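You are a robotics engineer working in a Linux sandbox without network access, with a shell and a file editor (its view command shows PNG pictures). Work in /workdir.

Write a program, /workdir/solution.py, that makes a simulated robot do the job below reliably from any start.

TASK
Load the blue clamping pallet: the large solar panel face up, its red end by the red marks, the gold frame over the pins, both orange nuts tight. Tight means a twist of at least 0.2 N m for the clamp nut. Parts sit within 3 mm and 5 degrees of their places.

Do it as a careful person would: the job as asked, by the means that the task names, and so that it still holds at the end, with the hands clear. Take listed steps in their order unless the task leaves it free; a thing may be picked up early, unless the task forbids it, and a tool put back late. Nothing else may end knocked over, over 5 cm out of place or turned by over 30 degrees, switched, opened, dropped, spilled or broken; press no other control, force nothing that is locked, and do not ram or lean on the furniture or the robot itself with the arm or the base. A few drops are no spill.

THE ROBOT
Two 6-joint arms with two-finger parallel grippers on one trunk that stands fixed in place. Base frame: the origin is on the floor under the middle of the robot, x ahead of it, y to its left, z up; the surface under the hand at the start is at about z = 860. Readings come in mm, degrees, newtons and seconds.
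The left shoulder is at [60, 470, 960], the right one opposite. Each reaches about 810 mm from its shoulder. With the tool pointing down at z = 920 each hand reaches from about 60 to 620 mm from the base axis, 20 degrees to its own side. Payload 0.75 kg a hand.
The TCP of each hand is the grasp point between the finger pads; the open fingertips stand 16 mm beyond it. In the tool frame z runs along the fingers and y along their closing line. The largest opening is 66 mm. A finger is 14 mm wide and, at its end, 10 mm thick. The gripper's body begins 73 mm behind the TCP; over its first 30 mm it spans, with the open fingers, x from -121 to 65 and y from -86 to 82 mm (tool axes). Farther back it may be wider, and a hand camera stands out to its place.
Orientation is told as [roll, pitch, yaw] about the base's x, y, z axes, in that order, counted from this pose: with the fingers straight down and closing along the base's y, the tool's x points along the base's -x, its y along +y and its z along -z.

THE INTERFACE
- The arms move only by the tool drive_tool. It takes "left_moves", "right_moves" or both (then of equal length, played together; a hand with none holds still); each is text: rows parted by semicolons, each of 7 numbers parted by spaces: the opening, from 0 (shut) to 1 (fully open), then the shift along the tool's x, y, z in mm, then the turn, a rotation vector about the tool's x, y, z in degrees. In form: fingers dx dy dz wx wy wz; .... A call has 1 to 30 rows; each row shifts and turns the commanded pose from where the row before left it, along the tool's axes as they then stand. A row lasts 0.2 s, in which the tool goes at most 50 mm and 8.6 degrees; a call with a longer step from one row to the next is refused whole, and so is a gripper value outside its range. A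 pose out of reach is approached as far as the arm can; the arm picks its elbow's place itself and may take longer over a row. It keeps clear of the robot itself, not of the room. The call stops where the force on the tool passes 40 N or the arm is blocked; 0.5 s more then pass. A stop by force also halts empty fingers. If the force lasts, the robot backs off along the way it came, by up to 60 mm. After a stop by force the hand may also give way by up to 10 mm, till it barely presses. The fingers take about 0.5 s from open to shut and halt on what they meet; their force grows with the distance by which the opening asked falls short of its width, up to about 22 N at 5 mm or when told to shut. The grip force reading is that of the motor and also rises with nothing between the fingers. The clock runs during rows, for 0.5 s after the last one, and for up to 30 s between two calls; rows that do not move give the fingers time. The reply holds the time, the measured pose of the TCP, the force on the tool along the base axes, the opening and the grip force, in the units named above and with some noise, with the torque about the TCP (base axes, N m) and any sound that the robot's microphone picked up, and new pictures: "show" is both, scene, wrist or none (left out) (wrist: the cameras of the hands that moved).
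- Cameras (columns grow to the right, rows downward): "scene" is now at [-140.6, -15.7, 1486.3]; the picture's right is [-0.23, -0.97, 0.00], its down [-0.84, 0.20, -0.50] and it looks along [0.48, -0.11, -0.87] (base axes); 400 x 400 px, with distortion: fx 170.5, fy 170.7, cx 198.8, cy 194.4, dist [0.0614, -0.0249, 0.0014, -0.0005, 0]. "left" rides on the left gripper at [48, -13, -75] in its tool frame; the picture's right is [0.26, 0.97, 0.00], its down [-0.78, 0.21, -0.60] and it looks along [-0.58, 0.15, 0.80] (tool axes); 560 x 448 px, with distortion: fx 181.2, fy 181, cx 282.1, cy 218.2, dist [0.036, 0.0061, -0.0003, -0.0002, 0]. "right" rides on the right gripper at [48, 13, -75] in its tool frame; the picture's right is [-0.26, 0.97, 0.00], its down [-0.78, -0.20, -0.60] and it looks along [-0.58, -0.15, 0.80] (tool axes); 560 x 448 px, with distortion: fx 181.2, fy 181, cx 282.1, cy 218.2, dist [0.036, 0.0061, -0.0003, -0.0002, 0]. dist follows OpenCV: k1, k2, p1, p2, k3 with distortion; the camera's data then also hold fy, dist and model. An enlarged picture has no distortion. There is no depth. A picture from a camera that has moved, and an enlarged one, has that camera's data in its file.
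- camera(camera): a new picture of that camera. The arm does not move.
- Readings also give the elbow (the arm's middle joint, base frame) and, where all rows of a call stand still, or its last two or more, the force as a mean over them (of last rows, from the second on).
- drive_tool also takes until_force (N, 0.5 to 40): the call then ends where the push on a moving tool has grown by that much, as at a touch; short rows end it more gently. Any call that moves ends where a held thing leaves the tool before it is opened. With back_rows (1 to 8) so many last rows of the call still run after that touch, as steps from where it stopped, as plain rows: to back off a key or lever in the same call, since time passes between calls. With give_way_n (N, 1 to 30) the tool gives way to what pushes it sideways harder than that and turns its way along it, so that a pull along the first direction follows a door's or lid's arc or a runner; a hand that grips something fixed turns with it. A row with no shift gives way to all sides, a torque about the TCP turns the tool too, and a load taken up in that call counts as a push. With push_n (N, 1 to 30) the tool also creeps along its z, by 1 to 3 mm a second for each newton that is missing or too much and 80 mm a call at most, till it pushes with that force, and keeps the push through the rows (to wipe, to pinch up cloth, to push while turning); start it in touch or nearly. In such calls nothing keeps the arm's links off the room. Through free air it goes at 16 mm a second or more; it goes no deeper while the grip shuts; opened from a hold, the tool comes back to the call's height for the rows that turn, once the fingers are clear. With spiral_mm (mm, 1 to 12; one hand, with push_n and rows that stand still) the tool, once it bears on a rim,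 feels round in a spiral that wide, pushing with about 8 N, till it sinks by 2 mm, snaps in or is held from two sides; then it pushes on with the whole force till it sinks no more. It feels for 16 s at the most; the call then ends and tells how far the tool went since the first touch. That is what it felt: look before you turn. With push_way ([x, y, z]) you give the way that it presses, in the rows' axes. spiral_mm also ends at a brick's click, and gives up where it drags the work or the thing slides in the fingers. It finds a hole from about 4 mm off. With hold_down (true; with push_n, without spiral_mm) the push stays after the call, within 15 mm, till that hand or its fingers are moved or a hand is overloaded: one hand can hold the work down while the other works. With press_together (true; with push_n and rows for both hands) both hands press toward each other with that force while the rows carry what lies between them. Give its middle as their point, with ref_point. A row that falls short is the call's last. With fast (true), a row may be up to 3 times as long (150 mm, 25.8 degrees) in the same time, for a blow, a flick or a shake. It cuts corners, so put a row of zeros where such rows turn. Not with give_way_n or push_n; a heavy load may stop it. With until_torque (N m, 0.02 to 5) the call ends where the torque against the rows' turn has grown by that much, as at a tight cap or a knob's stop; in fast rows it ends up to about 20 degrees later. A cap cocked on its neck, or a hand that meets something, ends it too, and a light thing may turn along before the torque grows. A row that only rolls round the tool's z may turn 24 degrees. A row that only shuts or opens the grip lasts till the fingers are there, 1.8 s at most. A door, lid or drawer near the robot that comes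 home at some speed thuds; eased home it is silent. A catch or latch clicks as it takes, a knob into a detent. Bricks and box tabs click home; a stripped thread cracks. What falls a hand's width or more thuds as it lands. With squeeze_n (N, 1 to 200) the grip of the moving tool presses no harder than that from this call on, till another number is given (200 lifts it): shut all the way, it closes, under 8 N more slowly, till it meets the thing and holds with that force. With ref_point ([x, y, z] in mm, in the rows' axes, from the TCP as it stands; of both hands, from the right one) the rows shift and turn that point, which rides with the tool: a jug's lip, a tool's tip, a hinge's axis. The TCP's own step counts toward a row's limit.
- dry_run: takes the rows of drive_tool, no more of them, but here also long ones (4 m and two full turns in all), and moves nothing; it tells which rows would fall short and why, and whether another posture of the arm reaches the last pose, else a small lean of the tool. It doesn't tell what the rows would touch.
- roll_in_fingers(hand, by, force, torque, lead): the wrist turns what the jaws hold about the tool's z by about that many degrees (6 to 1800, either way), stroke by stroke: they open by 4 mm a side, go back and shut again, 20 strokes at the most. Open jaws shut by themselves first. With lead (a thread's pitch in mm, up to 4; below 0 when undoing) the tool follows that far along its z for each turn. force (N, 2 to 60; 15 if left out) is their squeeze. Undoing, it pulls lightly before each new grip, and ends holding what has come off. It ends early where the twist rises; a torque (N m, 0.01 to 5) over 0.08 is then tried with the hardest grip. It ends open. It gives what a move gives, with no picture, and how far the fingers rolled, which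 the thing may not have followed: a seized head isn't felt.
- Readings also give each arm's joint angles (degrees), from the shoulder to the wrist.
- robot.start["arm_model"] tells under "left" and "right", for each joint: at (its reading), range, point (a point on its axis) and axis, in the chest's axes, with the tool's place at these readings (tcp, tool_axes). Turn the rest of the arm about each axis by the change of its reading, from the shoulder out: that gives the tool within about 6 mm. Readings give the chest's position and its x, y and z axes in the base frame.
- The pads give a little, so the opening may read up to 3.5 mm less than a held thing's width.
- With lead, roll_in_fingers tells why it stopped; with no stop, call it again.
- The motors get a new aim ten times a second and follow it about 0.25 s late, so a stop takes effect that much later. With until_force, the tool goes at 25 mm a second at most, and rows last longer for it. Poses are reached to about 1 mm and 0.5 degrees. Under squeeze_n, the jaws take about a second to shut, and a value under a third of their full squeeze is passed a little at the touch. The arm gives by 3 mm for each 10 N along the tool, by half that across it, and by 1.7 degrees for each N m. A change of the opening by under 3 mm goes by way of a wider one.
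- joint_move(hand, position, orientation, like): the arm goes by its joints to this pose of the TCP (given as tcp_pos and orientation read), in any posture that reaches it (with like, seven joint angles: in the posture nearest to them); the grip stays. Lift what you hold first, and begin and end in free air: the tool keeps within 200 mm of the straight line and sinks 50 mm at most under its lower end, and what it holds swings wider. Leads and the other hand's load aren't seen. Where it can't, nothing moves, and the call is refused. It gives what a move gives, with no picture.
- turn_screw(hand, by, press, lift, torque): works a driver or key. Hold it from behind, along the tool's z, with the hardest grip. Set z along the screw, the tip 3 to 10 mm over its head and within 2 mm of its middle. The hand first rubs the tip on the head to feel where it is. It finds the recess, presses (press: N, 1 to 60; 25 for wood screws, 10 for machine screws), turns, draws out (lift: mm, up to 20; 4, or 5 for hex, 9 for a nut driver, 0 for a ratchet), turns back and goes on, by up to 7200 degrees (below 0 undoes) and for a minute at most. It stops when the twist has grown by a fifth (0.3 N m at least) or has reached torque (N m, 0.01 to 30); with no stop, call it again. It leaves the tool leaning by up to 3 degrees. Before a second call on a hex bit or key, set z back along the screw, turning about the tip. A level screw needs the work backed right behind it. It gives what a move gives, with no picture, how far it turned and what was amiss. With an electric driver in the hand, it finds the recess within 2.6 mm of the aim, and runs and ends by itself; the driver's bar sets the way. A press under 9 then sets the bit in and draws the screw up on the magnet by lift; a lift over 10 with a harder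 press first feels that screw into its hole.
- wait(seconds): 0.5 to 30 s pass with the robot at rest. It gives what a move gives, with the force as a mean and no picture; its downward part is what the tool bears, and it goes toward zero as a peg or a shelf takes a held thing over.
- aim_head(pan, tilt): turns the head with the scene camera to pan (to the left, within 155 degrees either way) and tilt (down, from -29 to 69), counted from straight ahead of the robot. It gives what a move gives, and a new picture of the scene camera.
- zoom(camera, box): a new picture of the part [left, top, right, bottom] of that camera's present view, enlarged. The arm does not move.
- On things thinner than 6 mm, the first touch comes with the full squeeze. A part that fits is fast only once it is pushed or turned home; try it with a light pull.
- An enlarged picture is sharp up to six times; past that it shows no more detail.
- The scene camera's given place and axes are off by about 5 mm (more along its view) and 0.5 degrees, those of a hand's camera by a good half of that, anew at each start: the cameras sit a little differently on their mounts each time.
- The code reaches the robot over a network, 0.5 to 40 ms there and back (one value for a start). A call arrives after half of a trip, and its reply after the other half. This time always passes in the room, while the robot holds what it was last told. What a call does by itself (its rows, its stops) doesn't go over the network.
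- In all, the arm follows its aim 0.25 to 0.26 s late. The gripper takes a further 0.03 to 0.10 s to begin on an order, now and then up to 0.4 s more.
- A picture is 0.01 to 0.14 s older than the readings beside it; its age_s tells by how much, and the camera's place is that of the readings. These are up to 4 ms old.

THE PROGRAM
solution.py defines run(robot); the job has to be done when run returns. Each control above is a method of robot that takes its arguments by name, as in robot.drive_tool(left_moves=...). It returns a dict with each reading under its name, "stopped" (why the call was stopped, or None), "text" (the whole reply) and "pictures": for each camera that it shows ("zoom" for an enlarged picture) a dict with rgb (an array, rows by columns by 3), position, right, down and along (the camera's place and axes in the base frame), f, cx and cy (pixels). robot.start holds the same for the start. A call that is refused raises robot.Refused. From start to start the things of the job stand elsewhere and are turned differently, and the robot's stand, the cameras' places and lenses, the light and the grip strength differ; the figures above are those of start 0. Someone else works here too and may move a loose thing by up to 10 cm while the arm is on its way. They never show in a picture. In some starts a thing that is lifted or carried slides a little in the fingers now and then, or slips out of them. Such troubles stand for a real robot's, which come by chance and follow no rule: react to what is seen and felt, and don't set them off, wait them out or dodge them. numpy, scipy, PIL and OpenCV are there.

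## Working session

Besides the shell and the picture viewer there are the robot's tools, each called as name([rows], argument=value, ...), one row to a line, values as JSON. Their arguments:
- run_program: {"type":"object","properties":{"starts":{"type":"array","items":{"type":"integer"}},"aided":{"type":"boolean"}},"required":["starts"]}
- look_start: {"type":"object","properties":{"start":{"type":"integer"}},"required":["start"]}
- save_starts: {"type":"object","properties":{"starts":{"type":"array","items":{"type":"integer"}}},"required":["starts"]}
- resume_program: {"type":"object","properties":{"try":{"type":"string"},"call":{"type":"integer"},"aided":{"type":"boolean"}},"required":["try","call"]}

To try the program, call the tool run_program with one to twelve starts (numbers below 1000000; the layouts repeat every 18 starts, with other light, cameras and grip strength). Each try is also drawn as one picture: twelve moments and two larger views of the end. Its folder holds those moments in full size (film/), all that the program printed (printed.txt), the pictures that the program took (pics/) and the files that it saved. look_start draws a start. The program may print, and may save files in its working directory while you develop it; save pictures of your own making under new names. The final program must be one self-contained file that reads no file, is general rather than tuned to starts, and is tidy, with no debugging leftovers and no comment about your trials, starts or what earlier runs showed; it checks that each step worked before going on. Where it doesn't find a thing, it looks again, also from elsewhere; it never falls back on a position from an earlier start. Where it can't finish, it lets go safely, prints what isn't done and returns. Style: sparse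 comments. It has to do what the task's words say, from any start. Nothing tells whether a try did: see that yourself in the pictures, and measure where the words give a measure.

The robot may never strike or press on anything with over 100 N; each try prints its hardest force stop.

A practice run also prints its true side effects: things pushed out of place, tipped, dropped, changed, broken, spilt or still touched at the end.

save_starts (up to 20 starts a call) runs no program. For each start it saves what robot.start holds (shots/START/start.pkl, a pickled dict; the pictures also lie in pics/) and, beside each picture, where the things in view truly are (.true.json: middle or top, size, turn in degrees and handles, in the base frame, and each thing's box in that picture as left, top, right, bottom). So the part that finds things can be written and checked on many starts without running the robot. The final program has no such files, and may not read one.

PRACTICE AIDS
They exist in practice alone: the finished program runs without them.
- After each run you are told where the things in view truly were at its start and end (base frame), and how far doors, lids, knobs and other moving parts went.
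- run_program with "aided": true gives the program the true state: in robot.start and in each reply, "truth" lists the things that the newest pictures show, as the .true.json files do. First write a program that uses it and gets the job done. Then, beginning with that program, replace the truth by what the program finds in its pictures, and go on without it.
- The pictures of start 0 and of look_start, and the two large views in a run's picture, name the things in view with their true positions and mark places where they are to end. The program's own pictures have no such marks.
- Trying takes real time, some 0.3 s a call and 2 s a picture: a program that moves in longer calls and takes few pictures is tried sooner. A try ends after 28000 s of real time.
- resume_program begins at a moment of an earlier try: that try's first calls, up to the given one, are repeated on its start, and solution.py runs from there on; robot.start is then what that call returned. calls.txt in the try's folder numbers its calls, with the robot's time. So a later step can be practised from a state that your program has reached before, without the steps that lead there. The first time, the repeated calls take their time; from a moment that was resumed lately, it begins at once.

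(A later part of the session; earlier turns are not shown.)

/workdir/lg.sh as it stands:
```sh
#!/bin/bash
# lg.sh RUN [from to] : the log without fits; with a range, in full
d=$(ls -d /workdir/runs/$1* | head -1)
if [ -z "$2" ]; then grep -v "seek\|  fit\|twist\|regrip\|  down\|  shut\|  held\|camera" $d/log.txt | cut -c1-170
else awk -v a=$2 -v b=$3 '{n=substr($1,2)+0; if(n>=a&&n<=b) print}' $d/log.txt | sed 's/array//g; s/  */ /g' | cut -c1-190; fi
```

```bash
cd /workdir; ./lg.sh 035 | grep " q6 " | cut -d' ' -f2- | sed 's/q6 //; s/ e6//' | paste - - | cut -c1-150
```

```text
light -156 T 0.23 0.8 fz 4 w 23.7 tip 6.2 pal -83 rel 16	light -150 T 0.21 0.7 fz 10 w 23.7 tip 5.7 pal -85 rel 14
light -146 T 0.34 1.1 fz 6 w 23.7 tip 5.6 pal -85 rel 11	light -140 T 0.10 0.5 fz 0 w 23.7 tip 5.6 pal -89 rel 10
light -136 T 0.23 1.0 fz -0 w 23.7 tip 6.1 pal -93 rel 10	light -130 T 0.20 0.7 fz -0 w 23.7 tip 6.6 pal -98 rel 9
press 1 T 0.08 -0.1 fz 12 w 24.0 tip 7.2 pal -98 rel 9	press 1 T 0.10 -0.1 fz 14 w 24.0 tip 7.1 pal -98 rel 9
press 1 T 0.06 -0.2 fz 15 w 24.0 tip 6.5 pal -98 rel 9	press 1 T 0.05 -0.3 fz 16 w 24.0 tip 6.3 pal -98 rel 9
press 1 T 0.12 -0.3 fz 17 w 24.0 tip 6.2 pal -98 rel 9	press 1 T 0.01 -0.3 fz 18 w 24.6 tip 5.8 pal -98 rel 9
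press 1 T 0.03 -0.3 fz 19 w 24.6 tip 3.3 pal -98 rel 9	press 1 T 0.01 -0.3 fz 19 w 24.7 tip 1.8 pal -98 rel 9
press 1 T 0.02 -0.3 fz 20 w 24.1 tip 1.2 pal -98 rel 9	press 1 T 0.13 -0.2 fz 23 w 24.1 tip 0.2 pal -98 rel 9
press 1 T 0.10 -0.2 fz 25 w 24.1 tip 0.1 pal -98 rel 9	fwd 4 T 0.44 1.0 fz 24 w 24.1 tip 0.7 pal -101 rel 10
fwd 7 T 0.46 1.6 fz 24 w 24.1 tip 0.6 pal -101 rel 10	fwd 11 T 0.47 1.4 fz 16 w 24.0 tip 0.4 pal -101 rel 9
fwd 16 T 0.37 1.2 fz 17 w 24.0 tip 0.1 pal -104 rel 9	fwd 20 T 0.28 1.3 fz 21 w 23.9 tip 1.3 pal -106 rel 9
fwd 23 T 0.46 1.8 fz 20 w 23.9 tip 0.4 pal -106 rel 9	fwd 27 T 0.51 2.2 fz 23 w 23.9 tip 0.5 pal -106 rel 9
fwd 30 T 0.63 2.7 fz 22 w 23.9 tip 0.5 pal -108 rel 9	fwd 34 T 0.62 2.5 fz 28 w 24.1 tip 0.6 pal -109 rel 9
fwd 38 T 0.63 2.6 fz 20 w 24.2 tip 0.6 pal -109 rel 8	fwd 42 T 0.58 2.3 fz 20 w 24.6 tip 1.2 pal -110 rel 9
fwd 47 T 0.31 1.4 fz 24 w 24.3 tip 1.3 pal -110 rel 9	fwd 51 T 0.41 1.7 fz 27 w 23.4 tip 1.3 pal -110 rel 9
fwd 55 T 0.49 2.2 fz 25 w 23.2 tip 1.3 pal -110 rel 9	fwd 60 T 0.11 0.3 fz 20 w 21.3 tip 1.3 pal -110 rel 9
fwd 64 T 0.15 0.6 fz 27 w 20.1 tip 1.3 pal -110 rel 9	back 64 T -0.54 -2.7 fz 27 w 19.6 tip 1.3 pal -110 rel 9
back 60 T -0.48 -2.9 fz 21 w 19.2 tip 1.2 pal -108 rel 9	back 55 T -0.39 -2.4 fz 22 w 18.4 tip 1.8 pal -106 rel 8
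back 51 T -0.22 -1.9 fz 21 w 17.8 tip 1.8 pal -105 rel 8	back 46 T -0.21 -1.6 fz 20 w 15.3 tip 1.8 pal -104 rel 8
back 42 T 0.00 -0.9 fz 7 w 0.0 tip -2.4 pal -105 rel 11	light -156 T 0.25 1.1 fz 6 w 24.1 tip 4.9 pal -116 rel 9
light -151 T 0.14 0.8 fz 10 w 24.0 tip 4.4 pal -116 rel 9	light -146 T 0.18 1.2 fz 2 w 23.7 tip 4.4 pal -116 rel 8
light -142 T 0.26 1.5 fz 0 w 23.6 tip 4.4 pal -118 rel 8	light -136 T 0.25 1.1 fz 6 w 23.6 tip 4.4 pal -122 rel 8
light -132 T 0.35 1.7 fz 6 w 23.6 tip 3.5 pal -124 rel 7	light -155 T 0.22 1.3 fz 9 w 24.0 tip 4.5 pal -132 rel 7
light -151 T 0.35 1.7 fz 5 w 24.0 tip 4.0 pal -132 rel 6	light -146 T 0.40 1.7 fz 9 w 24.0 tip 4.0 pal -136 rel 5
light -140 T 0.32 1.3 fz 8 w 24.1 tip 3.4 pal -138 rel 4	light -135 T 0.33 1.2 fz 3 w 24.2 tip 3.5 pal -139 rel 4
light -130 T 0.24 1.0 fz 7 w 24.3 tip 2.5 pal -140 rel 3	light -156 T 0.24 1.0 fz 4 w 24.2 tip 4.4 pal -147 rel 3
light -150 T 0.26 0.6 fz 6 w 24.3 tip 3.9 pal -147 rel 2	light -145 T 0.17 0.5 fz 5 w 24.3 tip 3.9 pal -147 rel 2
light -140 T 0.10 0.2 fz 3 w 24.0 tip 3.9 pal -147 rel 2	light -136 T 0.19 0.8 fz 0 w 23.9 tip 3.9 pal -148 rel 2
light -131 T 0.33 1.0 fz 8 w 23.8 tip 3.4 pal -151 rel 2	press -116 T 0.13 -0.2 fz 14 w 24.1 tip 4.4 pal -151 rel 2
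press -116 T 0.11 -0.2 fz 16 w 24.1 tip 4.2 pal -151 rel 2	press -116 T 0.05 -0.3 fz 18 w 24.1 tip 4.5 pal -151 rel 2
press -116 T 0.01 -0.3 fz 18 w 24.5 tip 3.5 pal -151 rel 2	press -116 T 0.05 -0.3 fz 16 w 24.5 tip 3.5 pal -151 rel 2
press -116 T -0.01 -0.3 fz 19 w 24.6 tip 2.0 pal -150 rel 1	press -116 T -0.02 -0.3 fz 20 w 24.6 tip 0.0 pal -150 rel 1
press -116 T 0.03 -0.3 fz 24 w 24.5 tip 0.0 pal -150 rel 1	fwd -114 T 0.40 1.6 fz 20 w 24.6 tip 0.4 pal -150 rel 1
fwd -109 T 0.43 1.4 fz 25 w 24.6 tip -0.2 pal -151 rel 2	fwd -106 T 0.42 1.6 fz 23 w 24.2 tip -0.1 pal -151 rel 2
fwd -102 T 0.46 1.6 fz 20 w 24.0 tip -0.1 pal -151 rel 2	fwd -98 T 0.57 2.2 fz 26 w 24.0 tip -0.1 pal -151 rel 2
fwd -94 T 0.59 2.1 fz 22 w 24.1 tip -0.1 pal -151 rel 2	fwd -90 T 0.55 1.9 fz 26 w 24.0 tip 0.8 pal -151 rel 2
fwd -85 T 0.37 1.3 fz 19 w 23.3 tip 0.2 pal -151 rel 2	fwd -82 T 0.58 1.8 fz 26 w 22.9 tip -0.3 pal -151 rel 2
fwd -78 T 0.57 2.2 fz 25 w 22.5 tip 0.6 pal -151 rel 2	fwd -73 T 0.31 1.1 fz 21 w 20.7 tip 0.6 pal -151 rel 2
fwd -69 T 0.35 1.2 fz 20 w 19.3 tip -0.4 pal -150 rel 2	fwd -64 T 0.07 0.6 fz 24 w 16.1 tip 0.2 pal -149 rel 2
fwd -60 T 0.21 0.5 fz 26 w 13.0 tip -0.3 pal -148 rel 2	light -156 T 0.23 1.1 fz 6 w 24.4 tip 7.4 pal -98 rel 13
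light -150 T 0.14 1.1 fz 11 w 24.4 tip 7.4 pal -98 rel 13	light -146 T 0.14 1.2 fz 0 w 23.7 tip 7.4 pal -98 rel 13
light -141 T 0.20 1.4 fz 8 w 23.7 tip 7.5 pal -98 rel 13	light -136 T 0.23 1.6 fz 13 w 24.0 tip 7.6 pal -99 rel 12
light -131 T 0.25 1.4 fz 0 w 24.0 tip 7.6 pal -103 rel 11	press -48 T -0.05 -0.1 fz 10 w 23.9 tip 7.9 pal -103 rel 12
press -48 T -0.04 -0.1 fz 17 w 23.9 tip 7.4 pal -103 rel 12	press -48 T -0.08 -0.1 fz 18 w 23.9 tip 7.3 pal -103 rel 12
press -48 T -0.07 -0.1 fz 18 w 23.9 tip 6.8 pal -103 rel 12	press -48 T -0.05 -0.2 fz 19 w 24.0 tip 4.2 pal -103 rel 12
press -48 T -0.08 -0.2 fz 19 w 23.9 tip 4.2 pal -103 rel 12	press -48 T -0.13 -0.2 fz 22 w 24.0 tip 3.7 pal -103 rel 12
press -48 T -0.10 -0.1 fz 23 w 24.0 tip 3.2 pal -102 rel 12	press -48 T -0.06 -0.1 fz 20 w 24.0 tip 0.2 pal -102 rel 12
press -48 T -0.09 -0.1 fz 23 w 24.0 tip 0.2 pal -102 rel 12	press -48 T -0.07 -0.0 fz 24 w 24.3 tip -0.3 pal -102 rel 12
fwd -47 T 0.42 2.3 fz 25 w 23.8 tip -0.9 pal -103 rel 13	fwd -43 T 0.58 2.5 fz 21 w 23.6 tip -0.8 pal -105 rel 12
fwd -39 T 0.59 2.5 fz 18 w 23.6 tip -0.7 pal -108 rel 12	fwd -35 T 0.62 2.8 fz 28 w 23.6 tip -0.8 pal -111 rel 12
fwd -31 T 0.61 2.4 fz 20 w 23.6 tip -0.7 pal -115 rel 12	fwd -27 T 0.61 2.4 fz 23 w 23.6 tip -0.7 pal -119 rel 12
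fwd -23 T 0.62 2.6 fz 23 w 23.6 tip -0.7 pal -122 rel 12	fwd -19 T 0.68 2.6 fz 20 w 23.6 tip -0.7 pal -126 rel 12
fwd -15 T 0.75 2.9 fz 28 w 23.6 tip -1.1 pal -129 rel 12	fwd -11 T 0.57 2.6 fz 17 w 23.9 tip -1.2 pal -132 rel 12
fwd -7 T 0.61 2.5 fz 23 w 23.9 tip -1.1 pal -135 rel 12	fwd -2 T 0.16 1.4 fz 17 w 24.2 tip -1.2 pal -136 rel 11
fwd 1 T 0.55 2.9 fz 30 w 24.2 tip -1.2 pal -137 rel 10	fwd 6 T 0.37 1.8 fz 24 w 24.2 tip -1.7 pal -137 rel 8
fwd 9 T 0.45 2.2 fz 18 w 23.7 tip -1.1 pal -137 rel 8	fwd 13 T 0.42 2.3 fz 23 w 23.7 tip -1.1 pal -137 rel 7
back 13 T -0.39 -1.3 fz 23 w 24.3 tip -0.5 pal -137 rel 7	back 9 T -0.34 -1.4 fz 18 w 24.3 tip -0.5 pal -137 rel 8
back 5 T -0.31 -1.4 fz 20 w 24.2 tip -1.0 pal -137 rel 8	back 1 T -0.24 -1.1 fz 31 w 23.9 tip -1.6 pal -137 rel 10
back -2 T -0.48 -2.0 fz 24 w 24.1 tip -1.0 pal -135 rel 10	back -7 T -0.30 -1.5 fz 30 w 24.0 tip -1.5 pal -135 rel 12
back -10 T -0.47 -2.2 fz 22 w 23.9 tip -0.9 pal -134 rel 11	back -14 T -0.63 -2.5 fz 24 w 23.9 tip -0.8 pal -133 rel 11
back -18 T -0.52 -2.7 fz 17 w 23.9 tip -1.3 pal -130 rel 11	back -22 T -0.62 -2.6 fz 20 w 23.9 tip -1.2 pal -127 rel 12
back -26 T -0.65 -2.6 fz 25 w 23.9 tip -1.2 pal -123 rel 11	back -30 T -0.61 -2.4 fz 28 w 23.9 tip -0.7 pal -119 rel 11
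again -15 T 0.58 2.8 fz 27 w 23.5 tip -1.4 pal -130 rel 11	again 6 T 0.27 1.9 fz 23 w 23.5 tip -1.0 pal -135 rel -2
again 24 T 0.62 3.6 fz 25 w 24.1 tip -0.9 pal -150 rel -2	again 44 T 0.69 3.8 fz 24 w 24.9 tip -0.3 pal -160 rel -2
light -156 T 0.16 1.0 fz 6 w 23.7 tip 7.8 pal -116 rel -63	light -151 T 0.15 1.1 fz -1 w 23.7 tip 7.8 pal -116 rel -68
light -146 T 0.16 1.1 fz -4 w 23.7 tip 7.8 pal -116 rel -73	light -141 T 0.15 1.2 fz -4 w 23.7 tip 7.8 pal -116 rel -77
light -136 T 0.18 1.1 fz -2 w 23.7 tip 7.8 pal -116 rel -82	light -131 T 0.17 0.9 fz -0 w 23.7 tip 7.8 pal -117 rel -87
press -138 T -0.05 -0.1 fz 11 w 23.9 tip 8.2 pal -117 rel -87	press -138 T -0.05 -0.1 fz 12 w 23.9 tip 7.6 pal -117 rel -87
press -138 T 0.00 -0.1 fz 15 w 23.9 tip 7.8 pal -117 rel -87	press -138 T -0.05 -0.1 fz 15 w 23.9 tip 7.2 pal -117 rel -86
press -138 T -0.05 -0.1 fz 13 w 24.2 tip 7.3 pal -117 rel -87	press -138 T -0.06 -0.1 fz 18 w 24.4 tip 6.1 pal -117 rel -86
press -138 T -0.09 -0.1 fz 19 w 24.3 tip 6.5 pal -117 rel -86	press -138 T -0.03 -0.1 fz 17 w 24.3 tip 6.0 pal -117 rel -86
press -138 T -0.05 -0.1 fz 17 w 24.0 tip 4.3 pal -117 rel -86	press -138 T -0.06 -0.1 fz 19 w 24.1 tip 2.6 pal -117 rel -86
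press -138 T -0.07 -0.1 fz 23 w 24.4 tip 1.6 pal -117 rel -86	press -138 T -0.04 -0.1 fz 28 w 24.4 tip 1.0 pal -117 rel -86
fwd -136 T 0.37 1.6 fz 26 w 24.4 tip 1.7 pal -117 rel -86	fwd -133 T 0.47 2.3 fz 18 w 24.1 tip 1.8 pal -117 rel -86
fwd -129 T 0.51 2.4 fz 22 w 24.0 tip 2.3 pal -117 rel -86	fwd -125 T 0.62 3.0 fz 19 w 24.0 tip 2.3 pal -118 rel -86
fwd -121 T 0.53 2.4 fz 22 w 24.5 tip 2.4 pal -118 rel -86	fwd -117 T 0.52 2.4 fz 25 w 24.4 tip 2.4 pal -118 rel -86
fwd -113 T 0.51 2.5 fz 26 w 24.2 tip 2.4 pal -118 rel -86	fwd -109 T 0.44 2.3 fz 23 w 24.1 tip 2.4 pal -118 rel -85
fwd -105 T 0.52 2.4 fz 25 w 23.9 tip 2.4 pal -118 rel -85	fwd -101 T 0.61 3.0 fz 22 w 23.9 tip 2.4 pal -118 rel -85
fwd -96 T 0.27 1.2 fz 26 w 22.1 tip 2.4 pal -118 rel -84	fwd -92 T 0.31 1.6 fz 28 w 21.4 tip 2.4 pal -118 rel -84
fwd -86 T 0.15 0.1 fz 20 w 3.8 tip 1.4 pal -113 rel -93	light -156 T 0.21 1.0 fz 10 w 24.0 tip 7.6 pal -113 rel -116
light -151 T 0.20 0.9 fz 11 w 24.0 tip 7.5 pal -113 rel -121	light -146 T 0.20 1.1 fz 12 w 24.0 tip 7.3 pal -113 rel -126
light -141 T 0.22 1.1 fz 6 w 24.0 tip 7.3 pal -113 rel -130	light -136 T 0.22 1.2 fz 11 w 24.0 tip 6.8 pal -113 rel -135
light -131 T 0.24 1.1 fz 12 w 24.0 tip 7.2 pal -113 rel -140	press -140 T 0.01 -0.2 fz 16 w 23.6 tip 10.0 pal -113 rel -141
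press -140 T 0.02 -0.2 fz 17 w 23.6 tip 10.3 pal -113 rel -141	press -140 T -0.03 -0.2 fz 18 w 23.6 tip 9.7 pal -113 rel -141
press -140 T -0.01 -0.2 fz 19 w 23.8 tip 8.6 pal -113 rel -141	press -140 T 0.00 -0.2 fz 19 w 24.0 tip 7.9 pal -113 rel -141
press -140 T 0.00 -0.2 fz 21 w 23.8 tip 6.9 pal -113 rel -141	press -140 T -0.01 -0.2 fz 20 w 23.8 tip 6.9 pal -113 rel -141
press -140 T -0.01 -0.2 fz 21 w 23.8 tip 6.9 pal -113 rel -141	press -140 T 0.00 -0.2 fz 23 w 23.8 tip 6.4 pal -113 rel -141
press -140 T -0.03 -0.2 fz 25 w 23.8 tip 3.1 pal -113 rel -141	fwd -137 T 0.28 1.3 fz 21 w 23.8 tip 1.6 pal -113 rel -141
fwd -134 T 0.51 2.4 fz 25 w 23.9 tip 1.7 pal -114 rel -140	fwd -130 T 0.52 2.1 fz 26 w 24.3 tip 2.1 pal -114 rel -141
fwd -126 T 0.53 2.2 fz 22 w 24.4 tip 2.6 pal -114 rel -141	fwd -122 T 0.42 1.9 fz 20 w 24.4 tip 2.6 pal -114 rel -141
fwd -118 T 0.37 1.9 fz 21 w 23.9 tip 2.6 pal -114 rel -141	fwd -114 T 0.43 2.1 fz 23 w 23.7 tip 2.6 pal -114 rel -141
fwd -110 T 0.54 2.6 fz 25 w 23.7 tip 2.6 pal -114 rel -141	fwd -106 T 0.30 1.7 fz 28 w 23.3 tip 2.6 pal -114 rel -140
fwd -101 T 0.16 0.8 fz 20 w 21.4 tip 2.5 pal -114 rel -140	fwd -97 T 0.27 1.5 fz 26 w 20.8 tip 1.9 pal -114 rel -140
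fwd -92 T -0.05 0.2 fz 20 w 16.5 tip 1.9 pal -113 rel -140	fwd -88 T 0.15 0.6 fz 30 w 14.3 tip 2.2 pal -113 rel -140
light -155 T 0.21 1.1 fz 7 w 23.7 tip 8.5 pal -89 rel -156	light -150 T 0.22 0.9 fz 8 w 23.7 tip 8.5 pal -89 rel -161
light -145 T 0.21 1.1 fz 10 w 23.7 tip 8.0 pal -89 rel -165	light -140 T 0.24 1.1 fz 4 w 23.7 tip 8.0 pal -89 rel -170
light -135 T 0.26 1.0 fz 5 w 23.7 tip 8.0 pal -89 rel -175	light -130 T 0.25 1.1 fz 2 w 23.7 tip 8.0 pal -89 rel -179
press 8 T 0.02 -0.1 fz 12 w 23.9 tip 6.0 pal -89 rel -180	press 8 T -0.03 -0.1 fz 15 w 23.9 tip 6.4 pal -89 rel -180
press 8 T -0.04 -0.1 fz 17 w 24.0 tip 4.8 pal -89 rel -180	press 8 T 0.00 -0.1 fz 17 w 24.0 tip 4.3 pal -89 rel -180
press 8 T -0.02 -0.1 fz 18 w 24.2 tip 2.3 pal -89 rel -180	press 8 T -0.02 -0.1 fz 19 w 24.2 tip 1.3 pal -89 rel -180
press 8 T -0.04 -0.1 fz 21 w 24.2 tip 1.6 pal -89 rel -180	press 8 T -0.07 -0.1 fz 21 w 24.2 tip 1.6 pal -89 rel -180
press 8 T -0.13 -0.2 fz 26 w 24.2 tip 1.5 pal -89 rel -180	fwd 10 T 0.26 1.5 fz 22 w 24.2 tip 1.7 pal -89 rel -180
fwd 14 T 0.25 1.2 fz 20 w 24.0 tip 2.2 pal -89 rel -180	fwd 18 T 0.34 1.6 fz 26 w 23.9 tip 1.7 pal -89 rel -180
fwd 21 T 0.45 2.0 fz 23 w 24.0 tip 1.8 pal -89 rel -180	fwd 26 T 0.39 1.8 fz 25 w 24.0 tip 1.8 pal -89 rel -180
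fwd 29 T 0.46 2.0 fz 25 w 23.9 tip 1.9 pal -89 rel -180	fwd 34 T 0.28 1.5 fz 24 w 22.5 tip 1.8 pal -89 rel -180
fwd 38 T 0.33 1.5 fz 16 w 22.1 tip 1.9 pal -89 rel -180	fwd 41 T 0.49 2.0 fz 24 w 21.7 tip 2.0 pal -89 rel -180
fwd 47 T 0.10 0.8 fz 24 w 19.3 tip 2.0 pal -89 rel -180	fwd 50 T 0.17 1.0 fz 24 w 18.2 tip 2.4 pal -89 rel -180
fwd 56 T -0.16 -0.4 fz 24 w 12.5 tip 2.3 pal -87 rel -180	light -155 T 0.16 0.8 fz 1 w 23.5 tip 6.8 pal -87 rel 173
light -150 T 0.24 0.5 fz 2 w 23.5 tip 6.9 pal -88 rel 169	light -145 T 0.27 0.7 fz 8 w 23.5 tip 6.9 pal -88 rel 164
light -140 T 0.22 0.6 fz 8 w 23.5 tip 6.9 pal -88 rel 159	light -135 T 0.26 0.8 fz 4 w 23.5 tip 6.9 pal -88 rel 155
light -130 T 0.25 0.8 fz 5 w 23.5 tip 6.9 pal -88 rel 150	press 7 T -0.01 -0.3 fz 16 w 24.2 tip 6.0 pal -88 rel 149
press 7 T -0.02 -0.3 fz 12 w 24.2 tip 5.4 pal -88 rel 149	press 7 T -0.03 -0.3 fz 14 w 24.2 tip 4.5 pal -88 rel 149
press 7 T 0.00 -0.3 fz 18 w 24.2 tip 4.5 pal -88 rel 149	press 7 T -0.03 -0.3 fz 18 w 24.2 tip 2.9 pal -88 rel 149
press 7 T -0.02 -0.3 fz 20 w 24.2 tip 1.7 pal -88 rel 149	press 7 T -0.02 -0.4 fz 23 w 24.2 tip 1.6 pal -88 rel 149
press 7 T -0.05 -0.4 fz 21 w 24.2 tip 1.7 pal -88 rel 149	press 7 T -0.03 -0.5 fz 29 w 24.2 tip 1.1 pal -88 rel 149
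fwd 10 T 0.22 0.9 fz 26 w 24.2 tip 1.2 pal -88 rel 149	fwd 14 T 0.23 1.1 fz 22 w 24.1 tip 2.2 pal -88 rel 149
fwd 17 T 0.38 1.4 fz 23 w 23.8 tip 1.7 pal -88 rel 149	fwd 21 T 0.41 1.8 fz 25 w 23.7 tip 2.2 pal -88 rel 149
fwd 24 T 0.50 2.3 fz 22 w 23.7 tip 1.7 pal -88 rel 149	fwd 29 T 0.49 1.8 fz 25 w 23.7 tip 1.7 pal -88 rel 149
fwd 34 T 0.29 1.2 fz 16 w 22.8 tip 2.2 pal -88 rel 149	fwd 37 T 0.41 1.4 fz 17 w 22.4 tip 2.7 pal -88 rel 149
fwd 41 T 0.48 1.8 fz 25 w 21.8 tip 1.8 pal -88 rel 149	fwd 46 T 0.03 0.3 fz 25 w 19.9 tip 2.3 pal -88 rel 149
fwd 50 T 0.10 0.6 fz 20 w 18.7 tip 1.9 pal -88 rel 149	fwd 55 T -0.11 -0.1 fz 19 w 15.1 tip 1.8 pal -88 rel 149
fwd 58 T 0.13 0.8 fz 23 w 12.9 tip 1.8 pal -87 rel 149	fwd 62 T 0.09 0.3 fz 21 w 0.1 tip 1.8 pal -86 rel 148
light -156 T 0.25 1.4 fz 4 w 23.6 tip 9.1 pal -86 rel 144	light -151 T 0.26 1.2 fz 7 w 23.6 tip 9.1 pal -86 rel 140
light -146 T 0.25 1.3 fz 5 w 23.6 tip 9.1 pal -86 rel 135	light -140 T 0.28 1.0 fz 4 w 23.6 tip 8.8 pal -87 rel 131
light -136 T 0.31 1.1 fz 8 w 23.6 tip 8.9 pal -87 rel 126	light -131 T 0.26 1.3 fz 4 w 23.6 tip 8.4 pal -87 rel 122
press 7 T -0.03 0.0 fz 14 w 24.0 tip 6.6 pal -87 rel 121	press 7 T 0.00 0.0 fz 13 w 24.0 tip 6.7 pal -87 rel 121
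press 7 T -0.07 0.0 fz 16 w 24.0 tip 6.6 pal -87 rel 121	press 7 T -0.01 -0.1 fz 16 w 24.0 tip 6.7 pal -87 rel 121
press 7 T -0.03 -0.1 fz 18 w 24.1 tip 5.7 pal -87 rel 121	press 7 T -0.04 -0.1 fz 18 w 24.0 tip 4.1 pal -87 rel 122
press 7 T -0.04 -0.1 fz 18 w 24.1 tip 2.1 pal -87 rel 122	press 7 T -0.02 -0.1 fz 18 w 24.0 tip 1.7 pal -87 rel 122
press 7 T -0.08 -0.1 fz 25 w 24.0 tip 1.2 pal -87 rel 122	fwd 10 T 0.21 1.2 fz 18 w 24.0 tip 1.2 pal -87 rel 122
fwd 14 T 0.31 1.4 fz 20 w 23.9 tip 1.3 pal -87 rel 122	fwd 17 T 0.42 2.0 fz 17 w 23.8 tip 1.3 pal -87 rel 121
fwd 21 T 0.45 2.1 fz 20 w 23.8 tip 1.4 pal -87 rel 121	fwd 25 T 0.42 2.1 fz 22 w 23.9 tip 2.0 pal -87 rel 121
fwd 29 T 0.45 2.4 fz 20 w 24.0 tip 2.0 pal -88 rel 122	fwd 34 T 0.23 1.5 fz 26 w 22.9 tip 2.1 pal -88 rel 122
fwd 37 T 0.37 2.2 fz 24 w 22.8 tip 2.2 pal -88 rel 122	fwd 41 T 0.40 2.2 fz 26 w 22.1 tip 2.2 pal -88 rel 122
fwd 46 T 0.05 0.8 fz 18 w 19.5 tip 2.3 pal -88 rel 122	fwd 50 T 0.16 1.3 fz 24 w 18.2 tip 2.3 pal -88 rel 122
fwd 55 T -0.14 0.2 fz 25 w 14.5 tip 2.3 pal -88 rel 122	fwd 59 T 0.17 0.1 fz 27 w 0.4 tip 1.2 pal -86 rel 121
light -155 T 0.30 1.4 fz 7 w 23.7 tip 5.7 pal -85 rel 114	light -150 T 0.26 1.1 fz 10 w 23.7 tip 5.6 pal -85 rel 109
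light -145 T 0.32 1.2 fz 8 w 23.7 tip 5.6 pal -85 rel 105	light -140 T 0.31 1.4 fz 2 w 23.7 tip 5.6 pal -85 rel 100
light -135 T 0.30 1.2 fz 0 w 23.7 tip 5.6 pal -86 rel 96	light -130 T 0.28 1.3 fz 1 w 23.7 tip 5.6 pal -86 rel 91
press 6 T 0.00 -0.1 fz 15 w 24.0 tip 5.7 pal -86 rel 91	press 6 T -0.03 -0.1 fz 17 w 24.1 tip 5.4 pal -86 rel 91
press 6 T 0.01 -0.1 fz 16 w 24.1 tip 5.0 pal -87 rel 92	press 6 T 0.01 -0.1 fz 19 w 24.5 tip 3.9 pal -87 rel 92
press 6 T -0.02 -0.1 fz 19 w 24.1 tip 2.4 pal -87 rel 92	press 6 T -0.03 -0.1 fz 19 w 24.1 tip 1.4 pal -87 rel 92
press 6 T -0.06 -0.1 fz 24 w 24.1 tip 0.4 pal -87 rel 92	press 6 T -0.13 -0.1 fz 26 w 24.1 tip 0.8 pal -87 rel 92
fwd 9 T 0.28 1.4 fz 20 w 24.1 tip 0.7 pal -87 rel 92	fwd 13 T 0.21 1.1 fz 17 w 24.2 tip 0.7 pal -87 rel 92
fwd 16 T 0.37 1.8 fz 16 w 24.0 tip 1.3 pal -87 rel 91	fwd 20 T 0.48 2.1 fz 21 w 24.0 tip 0.9 pal -87 rel 91
fwd 24 T 0.49 2.2 fz 24 w 24.0 tip 0.9 pal -87 rel 91	fwd 28 T 0.49 2.0 fz 22 w 24.0 tip 1.4 pal -87 rel 91
fwd 33 T 0.24 1.1 fz 24 w 22.8 tip 1.5 pal -87 rel 91	fwd 36 T 0.39 1.8 fz 25 w 22.3 tip 1.5 pal -87 rel 91
fwd 40 T 0.52 2.1 fz 22 w 22.5 tip 1.6 pal -87 rel 91	fwd 46 T 0.09 0.3 fz 25 w 20.4 tip 1.4 pal -87 rel 91
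fwd 49 T 0.08 0.7 fz 16 w 18.6 tip 2.0 pal -87 rel 91	fwd 54 T 0.02 0.2 fz 19 w 12.9 tip 1.5 pal -84 rel 93
```

```bash
cd /workdir && ls && wc -l src/*.py && cat build.sh
```

```text
__pycache__
ba.py
ba2.py
ba3.py
build.sh
dv.py
jl.py
kin.py
lag.py
lay.py
lg.sh
map.py
mont.py
pics
refine.py
runs
s2.py
s3.py
shots
show.py
sim.py
solution.py
src
start0
sv.py
sysid.py
t1.py
t2.py
t3.py
tab.py
tmp
  101 src/a_geom.py
  292 src/b_vision.py
  253 src/c_arm.py
  165 src/d_1_scene.py
  104 src/d_2_plan.py
  462 src/d_3_job.py
   15 src/dev_note.py
   31 src/exp.py
   28 src/z_log.py
 1451 total
#!/bin/bash
cd /workdir
case "$1" in
final) cat src/a_geom.py src/b_vision.py src/c_arm.py src/d_*.py | grep -v '# dev$' > solution.py;;
exp) cat src/a_geom.py src/b_vision.py src/c_arm.py src/dev_note.py $(ls src/d_*.py 2>/dev/null) src/exp.py src/z_log.py > solution.py;;
*) cat src/a_geom.py src/b_vision.py src/c_arm.py src/dev_note.py src/d_*.py src/z_log.py > solution.py;;
esac
python3 -m py_compile solution.py
```

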